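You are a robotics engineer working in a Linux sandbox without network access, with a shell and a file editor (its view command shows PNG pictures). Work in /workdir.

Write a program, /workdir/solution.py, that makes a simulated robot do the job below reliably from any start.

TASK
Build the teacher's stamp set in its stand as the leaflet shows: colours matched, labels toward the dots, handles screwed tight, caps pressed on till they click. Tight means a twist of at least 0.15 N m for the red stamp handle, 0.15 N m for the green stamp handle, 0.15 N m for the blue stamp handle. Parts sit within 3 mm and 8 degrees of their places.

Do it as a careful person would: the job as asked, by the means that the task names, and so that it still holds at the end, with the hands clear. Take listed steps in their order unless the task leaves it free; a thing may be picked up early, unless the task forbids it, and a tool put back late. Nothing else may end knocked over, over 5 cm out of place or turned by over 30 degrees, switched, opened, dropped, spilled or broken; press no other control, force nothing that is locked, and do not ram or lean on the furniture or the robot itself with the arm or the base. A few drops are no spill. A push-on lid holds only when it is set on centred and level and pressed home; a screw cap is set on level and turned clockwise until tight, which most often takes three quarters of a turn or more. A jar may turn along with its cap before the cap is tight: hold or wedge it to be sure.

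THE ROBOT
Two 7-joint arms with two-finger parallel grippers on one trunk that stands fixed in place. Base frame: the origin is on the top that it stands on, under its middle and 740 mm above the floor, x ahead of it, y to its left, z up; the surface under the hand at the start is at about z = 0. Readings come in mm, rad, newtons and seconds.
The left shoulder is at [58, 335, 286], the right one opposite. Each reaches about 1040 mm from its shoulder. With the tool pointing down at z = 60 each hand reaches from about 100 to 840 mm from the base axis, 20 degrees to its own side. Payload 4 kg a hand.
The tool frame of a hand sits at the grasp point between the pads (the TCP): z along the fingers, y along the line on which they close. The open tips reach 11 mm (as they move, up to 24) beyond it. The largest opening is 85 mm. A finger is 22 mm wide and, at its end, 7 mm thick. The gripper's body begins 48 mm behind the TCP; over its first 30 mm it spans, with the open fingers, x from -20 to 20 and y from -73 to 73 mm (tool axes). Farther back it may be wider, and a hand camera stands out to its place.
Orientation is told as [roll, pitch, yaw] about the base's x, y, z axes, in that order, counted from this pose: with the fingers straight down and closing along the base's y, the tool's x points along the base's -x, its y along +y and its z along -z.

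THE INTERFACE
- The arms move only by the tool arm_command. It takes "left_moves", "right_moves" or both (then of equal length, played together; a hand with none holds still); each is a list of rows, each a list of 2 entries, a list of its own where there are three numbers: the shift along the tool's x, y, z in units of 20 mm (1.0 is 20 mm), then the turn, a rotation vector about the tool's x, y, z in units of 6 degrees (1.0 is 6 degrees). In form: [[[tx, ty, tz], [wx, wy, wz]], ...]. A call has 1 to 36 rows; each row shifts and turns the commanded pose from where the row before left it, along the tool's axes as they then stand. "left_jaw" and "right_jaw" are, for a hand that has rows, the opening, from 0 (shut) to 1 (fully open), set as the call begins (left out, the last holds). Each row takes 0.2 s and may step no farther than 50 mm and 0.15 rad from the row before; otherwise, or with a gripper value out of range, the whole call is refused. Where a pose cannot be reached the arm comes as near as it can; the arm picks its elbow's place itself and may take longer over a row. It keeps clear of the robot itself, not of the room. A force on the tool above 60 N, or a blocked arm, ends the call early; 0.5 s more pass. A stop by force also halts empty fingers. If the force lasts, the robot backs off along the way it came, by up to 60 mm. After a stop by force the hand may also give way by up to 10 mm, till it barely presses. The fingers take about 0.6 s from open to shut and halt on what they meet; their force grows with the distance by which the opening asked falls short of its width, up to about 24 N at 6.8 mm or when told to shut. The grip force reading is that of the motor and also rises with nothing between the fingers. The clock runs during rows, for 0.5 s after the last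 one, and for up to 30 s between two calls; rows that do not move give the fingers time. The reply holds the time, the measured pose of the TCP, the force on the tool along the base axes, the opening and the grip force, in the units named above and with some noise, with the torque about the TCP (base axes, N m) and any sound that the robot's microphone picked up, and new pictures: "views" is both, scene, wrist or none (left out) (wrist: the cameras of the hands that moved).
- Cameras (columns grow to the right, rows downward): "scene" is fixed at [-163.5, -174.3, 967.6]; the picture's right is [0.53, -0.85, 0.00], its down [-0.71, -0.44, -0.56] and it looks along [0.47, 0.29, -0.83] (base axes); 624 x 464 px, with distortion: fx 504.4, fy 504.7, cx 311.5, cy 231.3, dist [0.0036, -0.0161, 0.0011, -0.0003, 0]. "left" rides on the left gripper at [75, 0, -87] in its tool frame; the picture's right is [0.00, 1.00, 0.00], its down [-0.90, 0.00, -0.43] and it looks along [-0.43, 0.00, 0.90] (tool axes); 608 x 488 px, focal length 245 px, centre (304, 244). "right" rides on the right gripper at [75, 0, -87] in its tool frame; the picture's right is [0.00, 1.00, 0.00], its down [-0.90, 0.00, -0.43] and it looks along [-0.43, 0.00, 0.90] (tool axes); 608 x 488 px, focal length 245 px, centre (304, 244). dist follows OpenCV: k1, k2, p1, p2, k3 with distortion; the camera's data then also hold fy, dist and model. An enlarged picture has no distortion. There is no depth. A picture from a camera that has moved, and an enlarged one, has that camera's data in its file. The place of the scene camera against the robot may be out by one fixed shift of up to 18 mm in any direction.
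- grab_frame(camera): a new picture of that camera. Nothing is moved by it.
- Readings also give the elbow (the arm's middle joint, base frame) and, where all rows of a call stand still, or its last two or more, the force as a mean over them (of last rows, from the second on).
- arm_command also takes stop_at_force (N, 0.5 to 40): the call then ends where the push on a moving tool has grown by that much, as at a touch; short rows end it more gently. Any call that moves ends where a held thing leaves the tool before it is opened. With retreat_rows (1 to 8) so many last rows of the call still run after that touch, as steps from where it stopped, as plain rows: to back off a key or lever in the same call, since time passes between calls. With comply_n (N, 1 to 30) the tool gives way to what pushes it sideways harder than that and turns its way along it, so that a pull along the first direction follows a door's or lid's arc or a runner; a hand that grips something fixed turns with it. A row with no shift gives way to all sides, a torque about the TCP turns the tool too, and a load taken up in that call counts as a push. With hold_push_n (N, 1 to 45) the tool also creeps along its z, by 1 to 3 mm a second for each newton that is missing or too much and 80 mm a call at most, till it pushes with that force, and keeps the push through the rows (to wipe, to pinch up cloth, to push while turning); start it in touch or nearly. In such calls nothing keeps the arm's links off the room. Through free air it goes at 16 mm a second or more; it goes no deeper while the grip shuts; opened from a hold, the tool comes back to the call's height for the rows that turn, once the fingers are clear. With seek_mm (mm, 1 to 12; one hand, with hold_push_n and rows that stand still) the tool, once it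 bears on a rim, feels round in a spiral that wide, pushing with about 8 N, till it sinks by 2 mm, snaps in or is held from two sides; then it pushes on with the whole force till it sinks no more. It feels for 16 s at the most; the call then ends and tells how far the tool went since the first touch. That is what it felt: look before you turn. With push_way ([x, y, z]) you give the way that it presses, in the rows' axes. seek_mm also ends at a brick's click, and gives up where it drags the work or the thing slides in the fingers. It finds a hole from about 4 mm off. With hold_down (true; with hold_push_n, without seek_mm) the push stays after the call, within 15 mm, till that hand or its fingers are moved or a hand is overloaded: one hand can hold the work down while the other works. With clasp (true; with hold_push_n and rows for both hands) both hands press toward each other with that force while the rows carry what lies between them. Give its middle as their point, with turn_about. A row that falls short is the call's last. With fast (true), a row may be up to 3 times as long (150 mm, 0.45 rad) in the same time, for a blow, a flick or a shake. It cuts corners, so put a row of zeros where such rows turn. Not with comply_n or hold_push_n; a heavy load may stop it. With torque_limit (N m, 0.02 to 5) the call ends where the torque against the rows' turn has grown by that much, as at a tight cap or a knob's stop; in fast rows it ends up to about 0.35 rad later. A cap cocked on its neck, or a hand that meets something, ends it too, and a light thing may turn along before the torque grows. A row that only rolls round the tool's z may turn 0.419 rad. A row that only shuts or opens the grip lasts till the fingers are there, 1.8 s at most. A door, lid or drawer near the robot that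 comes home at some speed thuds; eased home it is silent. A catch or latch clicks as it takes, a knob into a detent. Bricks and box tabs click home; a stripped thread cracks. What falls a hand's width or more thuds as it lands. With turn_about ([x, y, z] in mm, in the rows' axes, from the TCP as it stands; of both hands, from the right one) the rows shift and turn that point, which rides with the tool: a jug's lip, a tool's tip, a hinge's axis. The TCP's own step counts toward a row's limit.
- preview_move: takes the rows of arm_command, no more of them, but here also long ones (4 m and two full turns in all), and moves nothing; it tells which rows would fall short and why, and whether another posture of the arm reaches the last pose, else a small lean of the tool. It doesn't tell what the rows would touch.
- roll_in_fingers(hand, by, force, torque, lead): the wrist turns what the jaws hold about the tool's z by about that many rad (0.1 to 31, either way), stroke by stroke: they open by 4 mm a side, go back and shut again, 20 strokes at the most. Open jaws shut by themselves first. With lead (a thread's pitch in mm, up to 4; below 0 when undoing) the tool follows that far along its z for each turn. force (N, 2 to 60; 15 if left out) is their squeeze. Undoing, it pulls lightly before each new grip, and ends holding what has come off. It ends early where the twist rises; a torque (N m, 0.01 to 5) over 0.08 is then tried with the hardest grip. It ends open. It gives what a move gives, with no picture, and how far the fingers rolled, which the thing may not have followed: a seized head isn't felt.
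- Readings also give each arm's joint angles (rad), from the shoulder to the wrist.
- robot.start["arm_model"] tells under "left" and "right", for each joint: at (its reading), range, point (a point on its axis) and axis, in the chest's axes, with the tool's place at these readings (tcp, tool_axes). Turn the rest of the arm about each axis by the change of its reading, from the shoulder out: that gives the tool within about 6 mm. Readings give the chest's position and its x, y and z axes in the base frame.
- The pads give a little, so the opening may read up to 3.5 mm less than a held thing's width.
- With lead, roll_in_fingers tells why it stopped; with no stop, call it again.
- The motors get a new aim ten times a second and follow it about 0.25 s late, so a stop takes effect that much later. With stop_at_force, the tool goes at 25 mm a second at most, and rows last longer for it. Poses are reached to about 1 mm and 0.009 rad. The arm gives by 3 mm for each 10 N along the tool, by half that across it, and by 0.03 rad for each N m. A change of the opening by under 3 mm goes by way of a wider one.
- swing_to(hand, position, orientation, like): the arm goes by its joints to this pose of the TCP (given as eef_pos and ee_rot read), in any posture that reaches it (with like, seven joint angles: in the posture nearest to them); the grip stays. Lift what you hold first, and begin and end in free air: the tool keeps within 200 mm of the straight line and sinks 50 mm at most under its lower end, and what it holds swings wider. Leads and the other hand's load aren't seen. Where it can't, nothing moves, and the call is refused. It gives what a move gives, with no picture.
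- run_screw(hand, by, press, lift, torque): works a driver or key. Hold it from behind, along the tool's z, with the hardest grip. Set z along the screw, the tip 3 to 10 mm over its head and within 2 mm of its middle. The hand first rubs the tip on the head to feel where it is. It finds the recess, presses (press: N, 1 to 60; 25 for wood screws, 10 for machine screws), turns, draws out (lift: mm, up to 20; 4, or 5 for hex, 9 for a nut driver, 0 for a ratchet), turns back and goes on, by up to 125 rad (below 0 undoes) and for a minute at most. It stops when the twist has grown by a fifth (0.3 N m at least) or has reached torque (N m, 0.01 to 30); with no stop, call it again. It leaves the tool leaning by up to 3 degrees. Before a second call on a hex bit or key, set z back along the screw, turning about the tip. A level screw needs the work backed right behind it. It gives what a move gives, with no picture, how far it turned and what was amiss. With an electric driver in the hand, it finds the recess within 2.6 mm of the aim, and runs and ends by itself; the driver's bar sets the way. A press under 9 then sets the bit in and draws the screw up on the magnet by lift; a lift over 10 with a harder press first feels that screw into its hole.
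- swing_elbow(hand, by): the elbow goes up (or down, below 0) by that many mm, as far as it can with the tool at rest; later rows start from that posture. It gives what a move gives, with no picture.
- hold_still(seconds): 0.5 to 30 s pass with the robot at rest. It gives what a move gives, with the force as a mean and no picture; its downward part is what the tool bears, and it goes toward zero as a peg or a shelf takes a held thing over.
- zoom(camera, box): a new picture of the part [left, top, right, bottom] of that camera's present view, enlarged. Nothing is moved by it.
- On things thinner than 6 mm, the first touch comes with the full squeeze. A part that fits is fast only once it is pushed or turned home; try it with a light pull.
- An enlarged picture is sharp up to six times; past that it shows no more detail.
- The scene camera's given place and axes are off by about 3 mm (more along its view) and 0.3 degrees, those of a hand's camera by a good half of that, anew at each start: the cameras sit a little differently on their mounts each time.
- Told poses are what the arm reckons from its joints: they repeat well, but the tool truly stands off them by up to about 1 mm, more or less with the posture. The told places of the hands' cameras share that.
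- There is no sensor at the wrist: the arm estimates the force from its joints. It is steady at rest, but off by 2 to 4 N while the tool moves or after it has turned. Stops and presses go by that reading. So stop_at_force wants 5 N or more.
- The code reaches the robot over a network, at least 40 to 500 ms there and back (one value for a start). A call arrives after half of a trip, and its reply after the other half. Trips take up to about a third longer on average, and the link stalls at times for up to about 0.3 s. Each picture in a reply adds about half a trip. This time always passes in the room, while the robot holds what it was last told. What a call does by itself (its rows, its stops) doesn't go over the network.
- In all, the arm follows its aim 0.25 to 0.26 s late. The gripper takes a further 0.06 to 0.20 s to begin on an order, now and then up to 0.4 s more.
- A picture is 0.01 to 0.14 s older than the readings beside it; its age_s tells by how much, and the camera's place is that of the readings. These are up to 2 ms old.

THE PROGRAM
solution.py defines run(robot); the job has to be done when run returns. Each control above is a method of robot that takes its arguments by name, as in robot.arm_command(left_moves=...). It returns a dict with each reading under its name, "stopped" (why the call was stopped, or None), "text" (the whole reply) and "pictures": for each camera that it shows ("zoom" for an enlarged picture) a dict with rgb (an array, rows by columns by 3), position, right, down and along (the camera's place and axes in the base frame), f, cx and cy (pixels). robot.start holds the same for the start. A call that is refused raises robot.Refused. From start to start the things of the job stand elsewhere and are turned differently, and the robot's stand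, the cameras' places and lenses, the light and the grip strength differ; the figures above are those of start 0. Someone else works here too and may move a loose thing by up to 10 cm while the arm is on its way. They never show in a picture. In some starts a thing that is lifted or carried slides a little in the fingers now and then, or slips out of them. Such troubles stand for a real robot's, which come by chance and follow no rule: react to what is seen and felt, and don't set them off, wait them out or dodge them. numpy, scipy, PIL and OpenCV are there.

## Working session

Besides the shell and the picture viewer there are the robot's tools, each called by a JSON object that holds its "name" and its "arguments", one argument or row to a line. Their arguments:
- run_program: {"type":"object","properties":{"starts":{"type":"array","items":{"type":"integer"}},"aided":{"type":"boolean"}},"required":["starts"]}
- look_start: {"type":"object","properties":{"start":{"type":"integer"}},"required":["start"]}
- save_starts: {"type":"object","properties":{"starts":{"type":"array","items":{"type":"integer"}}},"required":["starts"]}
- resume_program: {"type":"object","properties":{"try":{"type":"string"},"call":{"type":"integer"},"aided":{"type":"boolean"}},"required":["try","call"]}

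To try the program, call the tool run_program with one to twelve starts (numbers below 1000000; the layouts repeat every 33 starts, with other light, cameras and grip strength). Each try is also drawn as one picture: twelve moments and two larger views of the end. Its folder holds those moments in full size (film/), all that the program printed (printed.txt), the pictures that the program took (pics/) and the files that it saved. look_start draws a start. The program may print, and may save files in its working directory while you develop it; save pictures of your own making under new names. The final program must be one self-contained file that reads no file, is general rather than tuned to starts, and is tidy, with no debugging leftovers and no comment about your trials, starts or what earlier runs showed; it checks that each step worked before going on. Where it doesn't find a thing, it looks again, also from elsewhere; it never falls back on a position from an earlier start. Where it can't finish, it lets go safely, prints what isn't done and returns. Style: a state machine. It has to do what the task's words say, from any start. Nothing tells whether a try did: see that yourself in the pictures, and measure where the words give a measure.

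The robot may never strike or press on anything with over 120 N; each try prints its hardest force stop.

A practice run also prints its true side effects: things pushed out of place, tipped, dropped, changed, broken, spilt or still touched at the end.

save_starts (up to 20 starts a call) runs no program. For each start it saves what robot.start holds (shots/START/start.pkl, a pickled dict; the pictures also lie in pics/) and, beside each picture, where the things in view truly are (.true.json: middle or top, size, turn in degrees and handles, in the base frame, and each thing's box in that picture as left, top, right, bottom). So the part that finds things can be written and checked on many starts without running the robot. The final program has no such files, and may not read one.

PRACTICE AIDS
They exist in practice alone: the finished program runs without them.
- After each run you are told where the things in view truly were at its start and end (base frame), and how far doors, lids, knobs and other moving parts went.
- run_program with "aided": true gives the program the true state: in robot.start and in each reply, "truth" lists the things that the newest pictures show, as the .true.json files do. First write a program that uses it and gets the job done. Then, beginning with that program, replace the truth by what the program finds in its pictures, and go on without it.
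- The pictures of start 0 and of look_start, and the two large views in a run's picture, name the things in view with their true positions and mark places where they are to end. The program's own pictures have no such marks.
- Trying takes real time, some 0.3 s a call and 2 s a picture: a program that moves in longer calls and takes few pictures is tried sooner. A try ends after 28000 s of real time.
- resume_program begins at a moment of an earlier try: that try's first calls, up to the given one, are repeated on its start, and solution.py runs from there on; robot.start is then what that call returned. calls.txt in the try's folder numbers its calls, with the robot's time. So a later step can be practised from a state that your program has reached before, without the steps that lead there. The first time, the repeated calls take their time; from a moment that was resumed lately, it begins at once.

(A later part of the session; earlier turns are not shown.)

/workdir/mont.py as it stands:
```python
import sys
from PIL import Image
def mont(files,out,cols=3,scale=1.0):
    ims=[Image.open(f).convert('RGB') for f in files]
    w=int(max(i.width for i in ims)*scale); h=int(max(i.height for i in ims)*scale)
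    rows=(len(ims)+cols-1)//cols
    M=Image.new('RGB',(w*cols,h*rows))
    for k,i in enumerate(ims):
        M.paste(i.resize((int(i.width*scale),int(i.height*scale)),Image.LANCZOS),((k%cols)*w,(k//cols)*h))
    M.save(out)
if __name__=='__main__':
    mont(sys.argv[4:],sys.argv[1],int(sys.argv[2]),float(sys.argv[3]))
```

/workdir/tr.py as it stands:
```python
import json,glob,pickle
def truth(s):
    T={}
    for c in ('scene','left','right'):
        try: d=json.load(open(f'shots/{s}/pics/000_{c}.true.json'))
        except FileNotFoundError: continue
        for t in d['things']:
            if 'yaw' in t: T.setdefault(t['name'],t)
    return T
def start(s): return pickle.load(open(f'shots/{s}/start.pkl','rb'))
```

View /workdir/v/a.png

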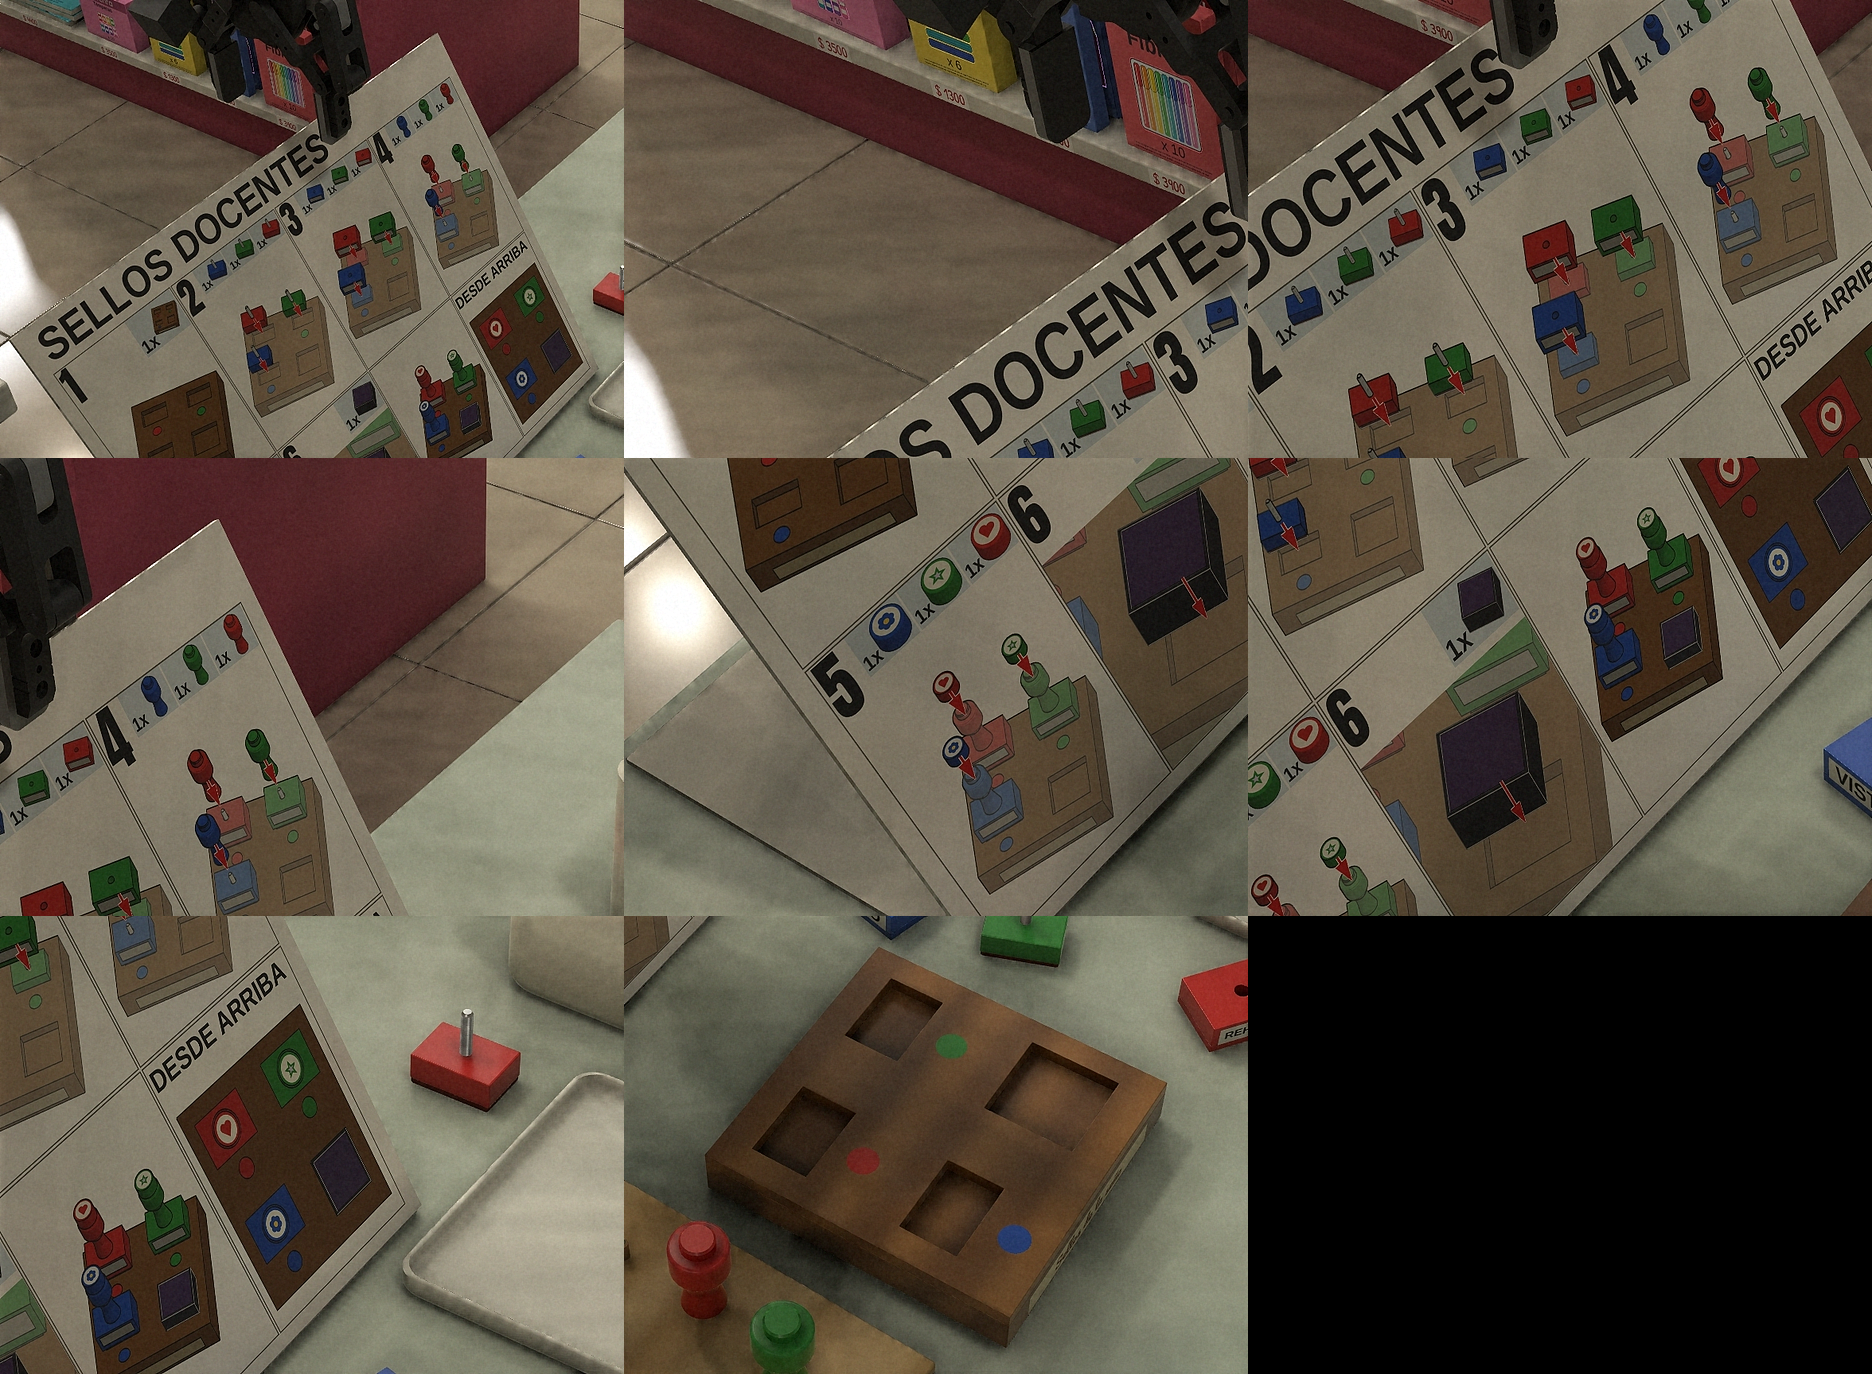

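View /workdir/runs/003_start5/film.png

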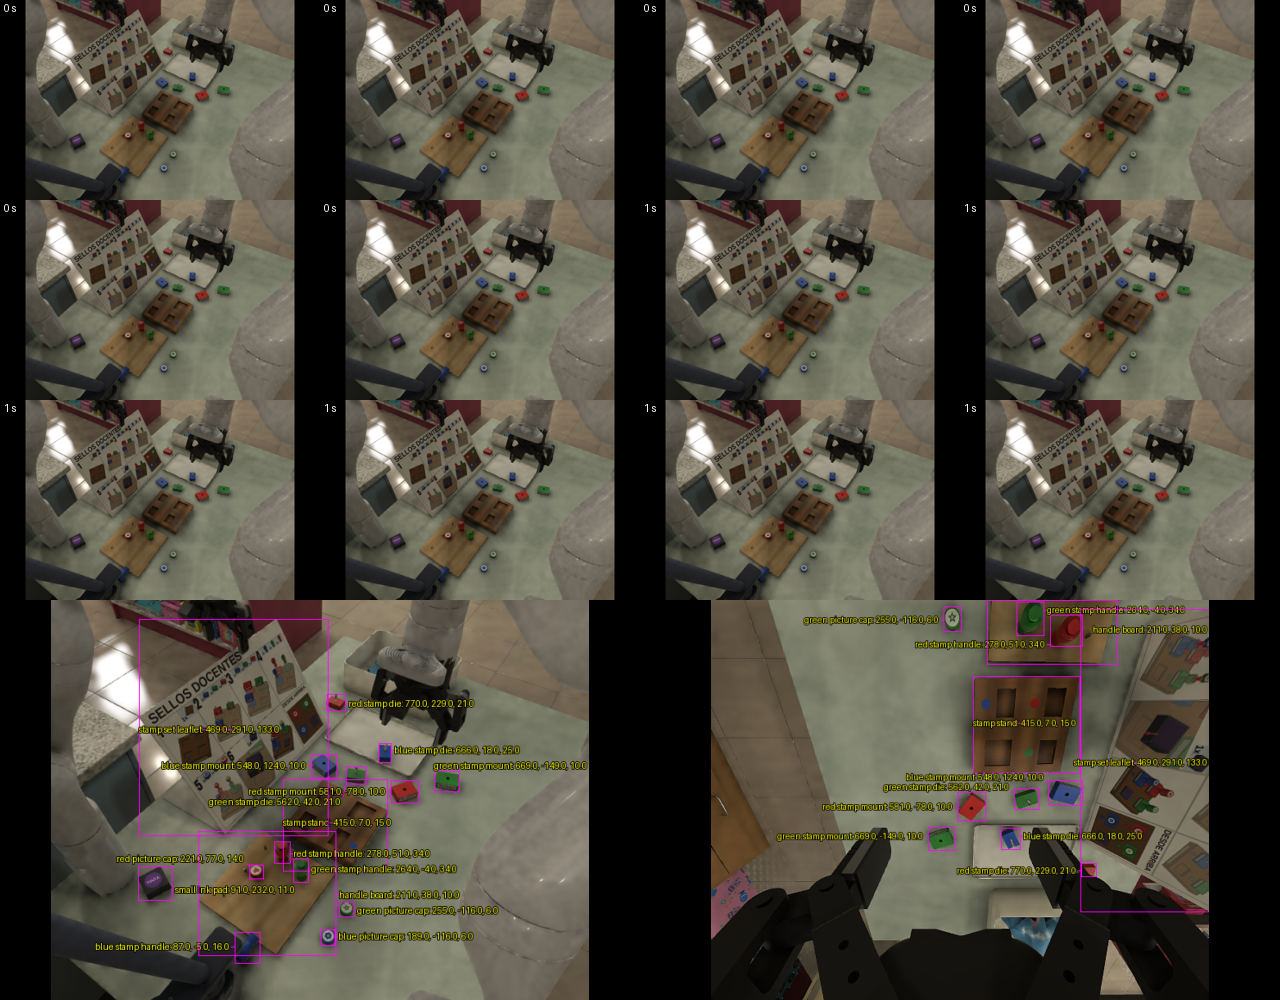

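```bash
cd /workdir
cat > xl.py <<'E'
import numpy as np, pickle
from scipy.spatial.transform import Rotation as Rot
R0=np.diag([-1.,1.,-1.])
def Rz(a): return Rot.from_euler('z',a).as_matrix()
def Ry(a): return Rot.from_euler('y',a).as_matrix()
def Rx(a): return Rot.from_euler('x',a).as_matrix()
def down(yaw,pitch=0): return Rz(yaw)@R0@Ry(pitch)
class H:
    def __init__(s,robot,side):
        s.r=robot;s.side=side;s.last=robot.start; s.p,s.R=s.meas()
    def meas(s):
        return np.array(s.last[s.side+'_eef_pos']),Rot.from_euler('xyz',s.last[s.side+'_ee_rot']).as_matrix()@R0
    def rows(s,p,R,step=40,turn=0.14):
        d=np.array(p)-s.p; w=Rot.from_matrix(s.R.T@R).as_rotvec()
        n=int(max(1,np.ceil(np.linalg.norm(d)/step),np.ceil(np.linalg.norm(w)/turn)))
        out=[];Rk=s.R
        for k in range(n):
            out.append([(Rk.T@d/n/20).tolist(),(np.degrees(w/n)/6).tolist()])
            Rk=Rk@Rot.from_rotvec(w/n).as_matrix()
        return out
    def go(s,p,R=None,jaw=None,step=40,still=0,verbose=True,**kw):
        if R is None: R=s.R
        rows=s.rows(p,R,step)+[[[0,0,0],[0,0,0]]]*still
        while rows:
            a={s.side+'_moves':rows[:36]}; rows=rows[36:]
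            if jaw is not None: a[s.side+'_jaw']=jaw
            s.last=s.r.arm_command(**a,**kw)
        s.p=np.array(p,float);s.R=R
        if verbose: s.show('go')
        if s.last['stopped']: s.p,s.R=s.meas()
        return s.last
    def show(s,tag=''):
        l=s.last;p,R=s.meas();k=s.side
        print(tag,k,'t',l['clock'],'p',p,'dp',np.round(p-s.p,1),'dw',np.round(Rot.from_matrix(s.R.T@R).as_rotvec(),3),'F',l[k+'_contact_force'],'M',l[k+'_moment'],'open',l[k+'_opening'],l[k+'_grasp_force'],'stop',l['stopped'],{a:b for a,b in l.items() if not a.startswith(('left','right','chest','text','pictures','truth','clock','stopped','arm_model'))})
    def frame(s):
        s.pic=s.r.grab_frame(camera=s.side); return s.pic
    def zoom(s,P,rad):
        p,R=s.meas()
        c=R.T@(np.array(P)-p)-np.array([75,0,-87.])
        al=c@[-.431,0,.9024];u=304+244.8*c[1]/al;v=244+244.8*(c@[-.9024,0,-.431])/al
        h=max(41,244.8*rad/al);w=h*608/488
        u=np.clip(u,w,608-w);v=np.clip(v,h,488-h)
        return s.r.zoom(camera=s.side,box=[int(u-w),int(v-h),int(u+w),int(v+h)])
def things(rep):
    t=rep.get('truth')
    return {a['name']:a for a in t}
E
cat > solution.py <<'E'
import sys; sys.path.insert(0,'/workdir')
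from xl import *
def run(robot):
    T=things(robot.start); print(list(T))
    h=H(robot,'right')
    def look(P,yaw,z,rad,pitch=0,back=20):
        R=down(yaw,pitch)
        h.go(np.array([P[0],P[1],z])+Rz(yaw)@[back,0,0],R)
        r=h.zoom(P,rad)
    r=h.go([420,-20,200],down(0),views='wrist'); print(r['text']); print(r.keys())
    look([415,7,30],0,140,100,back=40)
    look([415,7,30],-np.pi/2,140,100,back=40)
    for n in ('green stamp die','red stamp mount'):
        P=T[n]['centre']; 
        for yaw in (0,-1.6,-3.14):
            look(P,yaw,90,36,back=-30)
    for n in ('green stamp handle','green picture cap','blue picture cap'):
        P=T[n]['centre']; 
        for yaw in (-3.14,-1.6):
            look(P,yaw,100,34,back=-40)
    print(robot.preview_move(right_moves=[[[0,30,0],[0,0,0]]])['text'])
    print(robot.preview_move(right_moves=[[[0,3,0],[0,0,0]]]))
E
```

```text
(no output)
```

{"name": "run_program", "arguments": {
  "starts": [5],
  "aided": true
}}

```text
start 5: the program ran to its end; ended at 44 s after 31 calls; force stops 0; side effects: none; picture: runs/004_start5/film.png
truly, at the start (base frame, mm): stamp stand middle [415.0, 7.0, 15.0], turned 1.0 degrees; red stamp die middle [770.0, 229.0, 21.0], turned -89.0 degrees; red stamp mount middle [581.0, -78.0, 10.0], turned -36.0 degrees; green stamp die middle [562.0, 42.0, 21.0], turned 111.0 degrees; green stamp mount middle [669.0, -149.0, 10.0], turned -70.0 degrees; blue stamp die middle [666.0, 18.0, 25.0], turned 27.0 degrees; blue stamp mount middle [548.0, 124.0, 10.0], turned -104.0 degrees; small ink pad middle [91.0, 232.0, 11.0], turned -22.0 degrees; red stamp handle middle [278.0, 51.0, 34.0], turned -23.0 degrees; red picture cap middle [221.0, 77.0, 14.0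], turned 149.0 degrees; green stamp handle middle [264.0, -4.0, 34.0], turned -31.0 degrees; green picture cap middle [255.0, -116.0, 6.0], turned -123.0 degrees; blue stamp handle middle [87.0, -5.0, 16.0], turned 89.0 degrees; blue picture cap middle [189.0, -116.0, 6.0], turned -76.0 degrees; stamp set leaflet middle [469.0, 291.0, 133.0], turned 0.0 degrees; handle board middle [211.0, 38.0, 10.0], turned -1.0 degrees
truly, at the end (base frame, mm): stamp stand middle [415.0, 7.0, 15.0], turned 1.0 degrees; red stamp die middle [770.0, 229.0, 21.0], turned -89.0 degrees; red stamp mount middle [581.0, -78.0, 10.0], turned -36.0 degrees; green stamp die middle [562.0, 42.0, 21.0], turned 111.0 degrees; green stamp mount middle [669.0, -149.0, 10.0], turned -70.0 degrees; blue stamp die middle [666.0, 18.0, 25.0], turned 27.0 degrees; blue stamp mount middle [548.0, 124.0, 10.0], turned -104.0 degrees; small ink pad middle [91.0, 232.0, 11.0], turned -22.0 degrees; red stamp handle middle [278.0, 51.0, 34.0], turned -23.0 degrees; red picture cap middle [221.0, 77.0, 14.0], turned 149.0 degrees; green stamp handle middle [264.0, -4.0, 34.0], turned -31.0 degrees; green picture cap middle [255.0, -116.0, 6.0], turned -123.0 degrees; blue stamp handle middle [87.0, -5.0, 16.0], turned 89.0 degrees; blue picture cap middle [189.0, -116.0, 6.0], turned -76.0 degrees; handle board middle [211.0, 38.0, 10.0], turned -1.0 degrees; stamp set leaflet middle [469.0, 291.0, 133.0], turned 0.0 degrees
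d 0.0 rad; no clear posture reaches the last pose from here; it does with the tool turned by [0.367, -0.384, 0.0] rad about the base axes)
{'stopped': None, 'text': 'every row is in reach', 'every row is in reach': '', 'truth': [{'name': 'stamp stand', 'centre': [415.0, 7.0, 15.0], 'size': [160.0, 170.0, 30.0], 'yaw': 1.0, 'tilt': 0, 'foot_top_z': [0.0, 30.0]}, {'name': 'red stamp die', 'centre': [770.0, 229.0, 21.0], 'size': [44.0, 30.0, 41.0], 'yaw': -89.0, 'tilt': 0, 'foot_top_z': [0.0, 41.0]}, {'name': 'red stamp mount', 'centre': [581.0, -78.0, 10.0], 'size': [52.0, 38.0, 19.0], 'yaw': -36.0, 'tilt': 0, 'foot_top_z': [0.0, 19.0]}, {'name': 'green stamp die', 'centre': [562.0, 42.0, 21.0], 'size': [44.0, 30.0, 41.0], 'yaw': 111.0, 'tilt': 0, 'foot_top_z': [0.0, 41.0]}, {'name': 'green stamp mount', 'centre': [669.0, -149.0, 10.0], 'size': [52.0, 38.0, 19.0], 'yaw': -70.0, 'tilt': 0, 'foot_top_z': [0.0, 19.0]}, {'name': 'blue stamp die', 'centre': [666.0, 18.0, 25.0], 'size': [44.0, 30.0, 41.0], 'yaw': 27.0, 'tilt': 0, 'foot_top_z': [4.0, 45.0]}, {'name': 'blue stamp mount', 'centre': [548.0, 124.0, 10.0], 'size': [52.0, 38.0, 19.0], 'yaw': -104.0, 'tilt': 0, 'foot_top_z': [0.0, 19.0]}, {'name': 'small ink pad', 'centre': [91.0, 232.0, 11.0], 'size': [48.0, 48.0, 22.0], 'yaw': -22.0, 'tilt': 0, 'foot_top_z': [0.0, 22.0]}, {'name': 'red stamp handle', 'centre': [278.0, 51.0, 34.0], 'size': [29.0, 29.0, 52.0], 'yaw': -23.0, 'tilt': 0, 'foot_top_z': [8.0, 60.0]}, {'name': 'red picture cap', 'centre': [221.0, 77.0, 14.0], 'size': [26.0, 26.0, 12.0], 'yaw': 149.0, 'tilt': 0, 'foot_top_z': [8.0, 20.0]}, {'name': 'green stamp handle', 'centre': [264.0, -4.0, 34.0], 'size': [29.0, 29.0, 52.0], 'yaw': -31.0, 'tilt': 0, 'foot_top_z': [8.0, 60.0]}, {'name': 'green picture cap',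 'centre': [255.0, -116.0, 6.0], 'size': [26.0, 26.0, 12.0], 'yaw': -123.0, 'tilt': 0, 'foot_top_z': [0.0, 12.0]}, {'name': 'blue stamp handle', 'centre': [87.0, -5.0, 16.0], 'size': [29.0, 29.0, 52.0], 'yaw': 89.0, 'tilt': 95, 'foot_top_z': [-5.0, 37.0]}, {'name': 'blue picture cap', 'centre': [189.0, -116.0, 6.0], 'size': [26.0, 26.0, 12.0], 'yaw': -76.0, 'tilt': 0, 'foot_top_z': [0.0, 12.0]}, {'name': 'handle board', 'centre': [211.0, 38.0, 10.0], 'size': [200.0, 190.0, 20.0], 'yaw': -1.0, 'tilt': 0, 'foot_top_z': [0.0, 20.0]}, {'name': 'stamp set leaflet', 'centre': [469.0, 291.0, 133.0], 'size': [420.0, 193.0, 265.0], 'yaw': 0.0, 'tilt': 0, 'foot_top_z': [0.0, 265.0]}], 'pictures': {}}
```

```bash
cd /workdir; cut -c1-260 runs/004_start5/printed.txt | grep -v "^left_\|^chest"; ls runs/004_start5/pics | head -12; python3 mont.py v/a.png 3 1 $(ls runs/004_start5/pics/*zoom.png | head -9);  python3 mont.py v/b.png 3 1 $(ls runs/004_start5/pics/*zoom.png | tail -5)
```

```text
['stamp stand', 'red stamp die', 'red stamp mount', 'green stamp die', 'green stamp mount', 'blue stamp die', 'blue stamp mount', 'small ink pad', 'red stamp handle', 'red picture cap', 'green stamp handle', 'green picture cap', 'blue stamp handle', 'blue pict
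go right t 1.6 p [419.8 -19.6 199.4] dp [-0.2  0.4 -0.6] dw [0.002 0.002 0.002] F [-0.7, -1.6, 0.9] M [0.17, -0.12, -0.06] open 85.3 0.0 stop None {}
clock: 1.6
right_eef_pos: [419.8, -19.6, 199.4]
right_ee_rot: [-0.002, 0.002, -0.002]
right_contact_force: [-0.7, -1.6, 0.9]
right_moment: [0.17, -0.12, -0.06]
right_opening: 85.3
right_grasp_force: 0.0
right_joint angles: [0.435, 0.534, -0.426, 1.557, 0.237, 1.105, 2.224]
right_elbow: [255.1, -246.1, 649.2]
right joints allow a turn about the tool's z of: [6.283, -1.571]
dict_keys(['stopped', 'text', 'clock', 'left_eef_pos', 'left_ee_rot', 'left_contact_force', 'left_moment', 'left_opening', 'left_grasp_force', 'left_joint angles', 'left_elbow', 'right_eef_pos', 'right_ee_rot', 'right_contact_force', 'right_moment', 'right_ope
go right t 2.8 p [455.1   7.4 139.8] dp [ 0.1  0.4 -0.2] dw [0.002 0.002 0.002] F [-0.7, -0.9, 0.6] M [0.01, -0.03, 0.04] open 85.3 0.0 stop None {}
go right t 5.9 p [415.1 -33.4 140.1] dp [ 0.1 -0.4  0.1] dw [-0.     0.004  0.   ] F [1.1, -1.5, 0.5] M [0.07, 0.19, 0.01] open 85.3 0.1 stop None {}
go right t 9.3 p [532.9  41.8  89.4] dp [ 0.9 -0.2 -0.6] dw [-0.002  0.002  0.002] F [-1.6, -1.0, -0.1] M [0.07, -0.19, -0.07] open 85.3 0.0 stop None {}
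go right t 12.4 p [563.   71.9  89.4] dp [ 0.1 -0.1 -0.6] dw [-0.002  0.002  0.002] F [1.6, -1.7, 1.0] M [0.1, 0.19, 0.02] open 85.3 0.0 stop None {}
go right t 15.4 p [592.4  42.5  90. ] dp [0.4 0.5 0. ] dw [0.004 0.002 0.003] F [1.8, -2.3, 0.5] M [0.06, 0.25, -0.05] open 85.3 0.1 stop None {}
go right t 20.7 p [551.1 -78.4  89.5] dp [ 0.1 -0.4 -0.5] dw [-0.005 -0.003 -0.002] F [0.1, -1.0, -0.2] M [0.07, 0.01, -0.12] open 85.3 0.0 stop None {}
go right t 23.8 p [582.2 -47.8  89. ] dp [ 0.3  0.2 -1. ] dw [0.004 0.002 0.001] F [1.9, -2.5, 0.0] M [0.08, 0.22, 0.03] open 85.3 0.1 stop None {}
go right t 26.8 p [611.2 -77.8  89.7] dp [ 0.2  0.2 -0.3] dw [0.    0.    0.005] F [2.9, -1.6, 0.7] M [-0.07, 0.46, 0.03] open 85.3 0.0 stop None {}
go right t 29.1 p [303.8  -4.1  99.8] dp [-0.2 -0.2 -0.2] dw [-0.     0.003  0.001] F [3.5, -2.1, 0.0] M [0.18, 0.58, -0.04] open 85.3 0.0 stop None {}
go right t 32.1 p [265.7  36.7  99. ] dp [ 0.5  0.7 -1. ] dw [-0.002 -0.     0.001] F [1.6, -2.3, 1.1] M [0.17, 0.16, -0.03] open 85.3 0.0 stop None {}
go right t 35.0 p [ 294.7 -115.9   99.3] dp [-0.3  0.  -0.7] dw [0.007 0.004 0.001] F [3.3, -0.7, -0.2] M [-0.04, 0.51, 0.02] open 85.3 0.0 stop None {}
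go right t 37.9 p [256.  -74.9  99.4] dp [-0.2  1.1 -0.6] dw [-0.005 -0.002 -0.002] F [1.7, -2.6, 0.6] M [0.19, 0.27, 0.01] open 85.3 0.0 stop None {}
go right t 40.9 p [ 227.8 -115.6   99.2] dp [-1.2  0.3 -0.8] dw [0.007 0.    0.003] F [3.7, -0.9, 1.4] M [0.05, 0.6, 0.07] open 85.3 0.1 stop None {}
go right t 43.8 p [189.3 -74.6  98.9] dp [-0.9  1.4 -1.1] dw [-0.002 -0.002 -0.005] F [2.7, -2.1, 0.5] M [0.2, 0.3, 0.05] open 85.3 0.1 stop None {}
right hand would fall short: row 1 (row 1: joint 4 at its end (1 is at the shoulder); short by 42.0 mm and 0.0 rad; no clear posture reaches the last pose from here; it does with the tool turned by [0.367, -0.384, 0.0] rad about the base axes)
{'stopped': None, 'text': 'every row is in reach', 'every row is in reach': '', 'truth': [{'name': 'stamp stand', 'centre': [415.0, 7.0, 15.0], 'size': [160.0, 170.0, 30.0], 'yaw': 1.0, 'tilt': 0, 'foot_top_z': [0.0, 30.0]}, {'name': 'red stamp die', 'centre':
000_left.json
000_left.png
000_right.json
000_right.png
000_scene.json
000_scene.png
001_right.json
001_right.png
003_zoom.json
003_zoom.png
006_zoom.json
006_zoom.png
```

View /workdir/v/a.png

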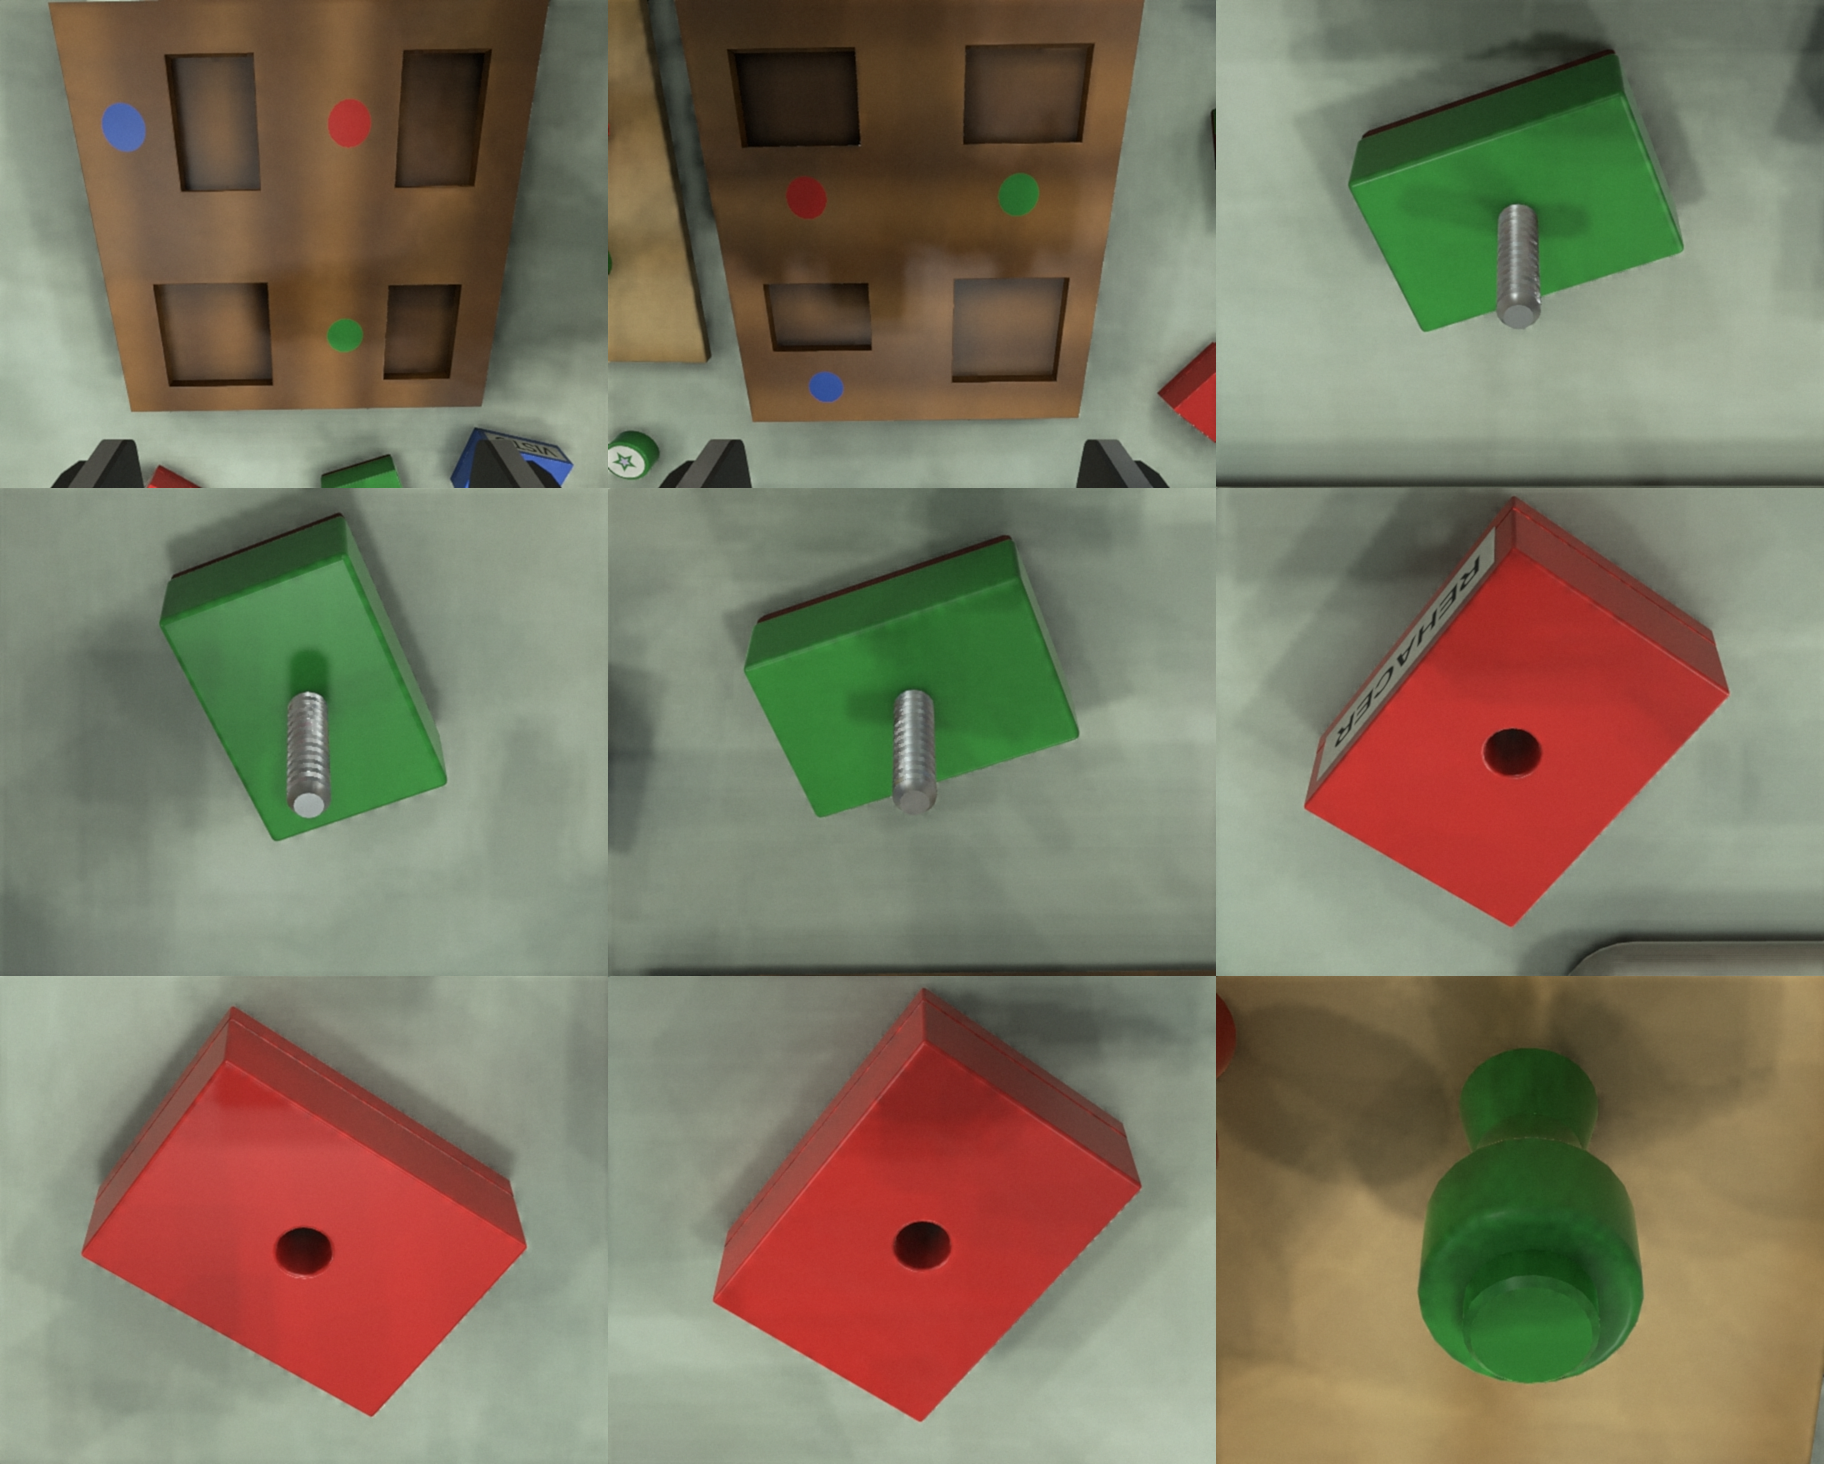

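View /workdir/v/b.png

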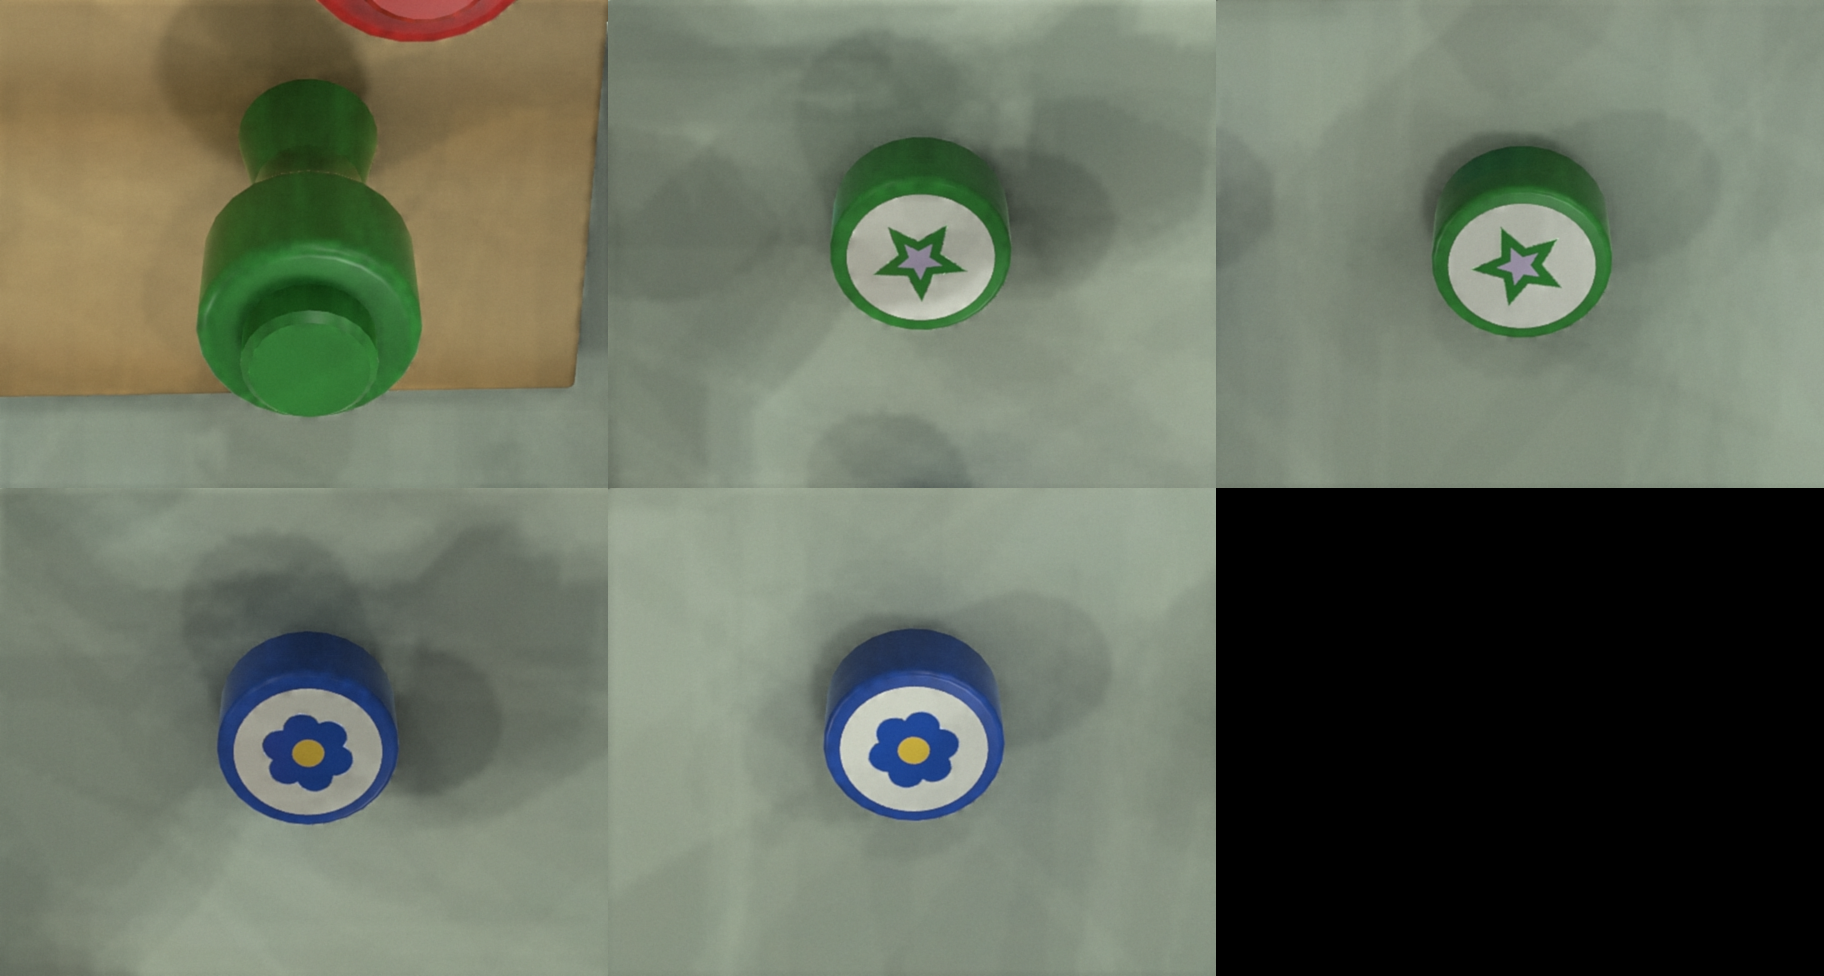

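```bash
cd /workdir; cat > dv.py <<'E'
import json,glob,numpy as np,cv2
def load(f):
    d=json.load(open(f[:-4]+'.json'))
    for k in ('position','right','down','along'): d[k]=np.array(d[k])
    d['rgb']=cv2.imread(f)[:,:,::-1].copy()
    return d
def proj(d,P):
    q=np.asarray(P,float)-d['position']; z=q@d['along']
    return np.stack([d['cx']+d['f']*(q@d['right'])/z,d['cy']+d['f']*(q@d['down'])/z],-1)
def rect(d,O,ex,ey,half,res):
    g=np.arange(-half,half+1e-9,res); X,Y=np.meshgrid(g,-g)
    P=np.array(O)+X[...,None]*np.array(ex)+Y[...,None]*np.array(ey)
    uv=proj(d,P).astype(np.float32)
    return cv2.remap(d['rgb'],uv[...,0],uv[...,1],cv2.INTER_CUBIC)
def grid(im,half,res,step):
    im=im.copy()
    for g in np.arange(-int(half/step)*step,half+1e-9,step):
        k=int(round((g+half)/res)); o=im.copy()
        cv2.line(o,(k,0),(k,im.shape[0]),(255,255,0),1);cv2.line(o,(0,k),(im.shape[1],k),(255,255,0),1)
        im=cv2.addWeighted(im,.7,o,.3,0)
        cv2.putText(im,f'{g:g}',(k+1,10),0,.35,(255,255,255));cv2.putText(im,f'{-g:g}',(0,k-1),0,.35,(255,255,255))
    return im
def save(f,im): cv2.imwrite(f,im[:,:,::-1])
E
python3 -c "
from dv import *
a=np.radians(1)
ims=[grid(rect(load(f'runs/004_start5/pics/{k}_zoom.png'),[415,7,30],[np.cos(a),np.sin(a),0],[-np.sin(a),np.cos(a),0],90,.2),90,.2,10) for k in ('003','006')]
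save('v/a.png',np.hstack(ims))
"
cat > solution.py <<'E'
import sys; sys.path.insert(0,'/workdir')
from xl import *
def run(robot):
    T=things(robot.start)
    h=H(robot,'right'); L=H(robot,'left')
    def side(P,yaw,el,dist,rad):
        # camera at elevation el, tool pitched
        R=down(yaw,-np.radians(64.5-el)+np.radians(20))
        d=Rz(yaw)@[np.cos(np.radians(el)),0,-np.sin(np.radians(el))]
        cam=np.array(P)-d*dist
        return cam,R
    # pick things and show them to the other hand
    for n,z,w in (('green stamp die',22,30),('red stamp mount',25,38),('green stamp handle',55,29),('green picture cap',25,26)):
        t=T[n]; P=np.array(t['centre']); yaw=np.radians(t['yaw']); yaw=(yaw+np.pi/2+.8)%np.pi-np.pi/2-.8
        if 'handle' in n or 'cap' in n: yaw=-1.57*('handle' in n)
        R=down(yaw)
        h.go([P[0],P[1],130],R,jaw=(w+20)/85)
        h.go([P[0],P[1],z+2],R,step=20,still=2)
        h.go(h.p,jaw=0,still=4)
        h.go([P[0],P[1],130],R)
        h.zoom([P[0],P[1],130-18],34)
        # hold it level toward the left camera
        h.go([330,-40,330],down(0))
        Rh=Rx(np.pi/2)@down(0)
        h.go([330,-40,330],Rh,still=2)
        C=np.array([330,-40+18,330.])
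        for k,Rl in enumerate((Rx(-np.pi/2)@down(0),down(-np.pi/2,0))):
            if k==0: pl=C+[75,170,0]
            else: pl=C+[0,0,150]
            if k==1: L.go([380,200,480],Rl)
            L.go(pl,Rl,still=2)
            L.zoom(C,36)
        L.go([400,250,450],down(0))
        h.go([330,-40,330],down(0))
        h.go([P[0],P[1],130],R)
        h.go([P[0],P[1],z+2],R,step=20,still=2)
        h.go(h.p,jaw=(w+20)/85,still=3)
        h.go([P[0],P[1],130],R)
    print('\n'*5+' '*2000)
E
```

```text
(no output)
```

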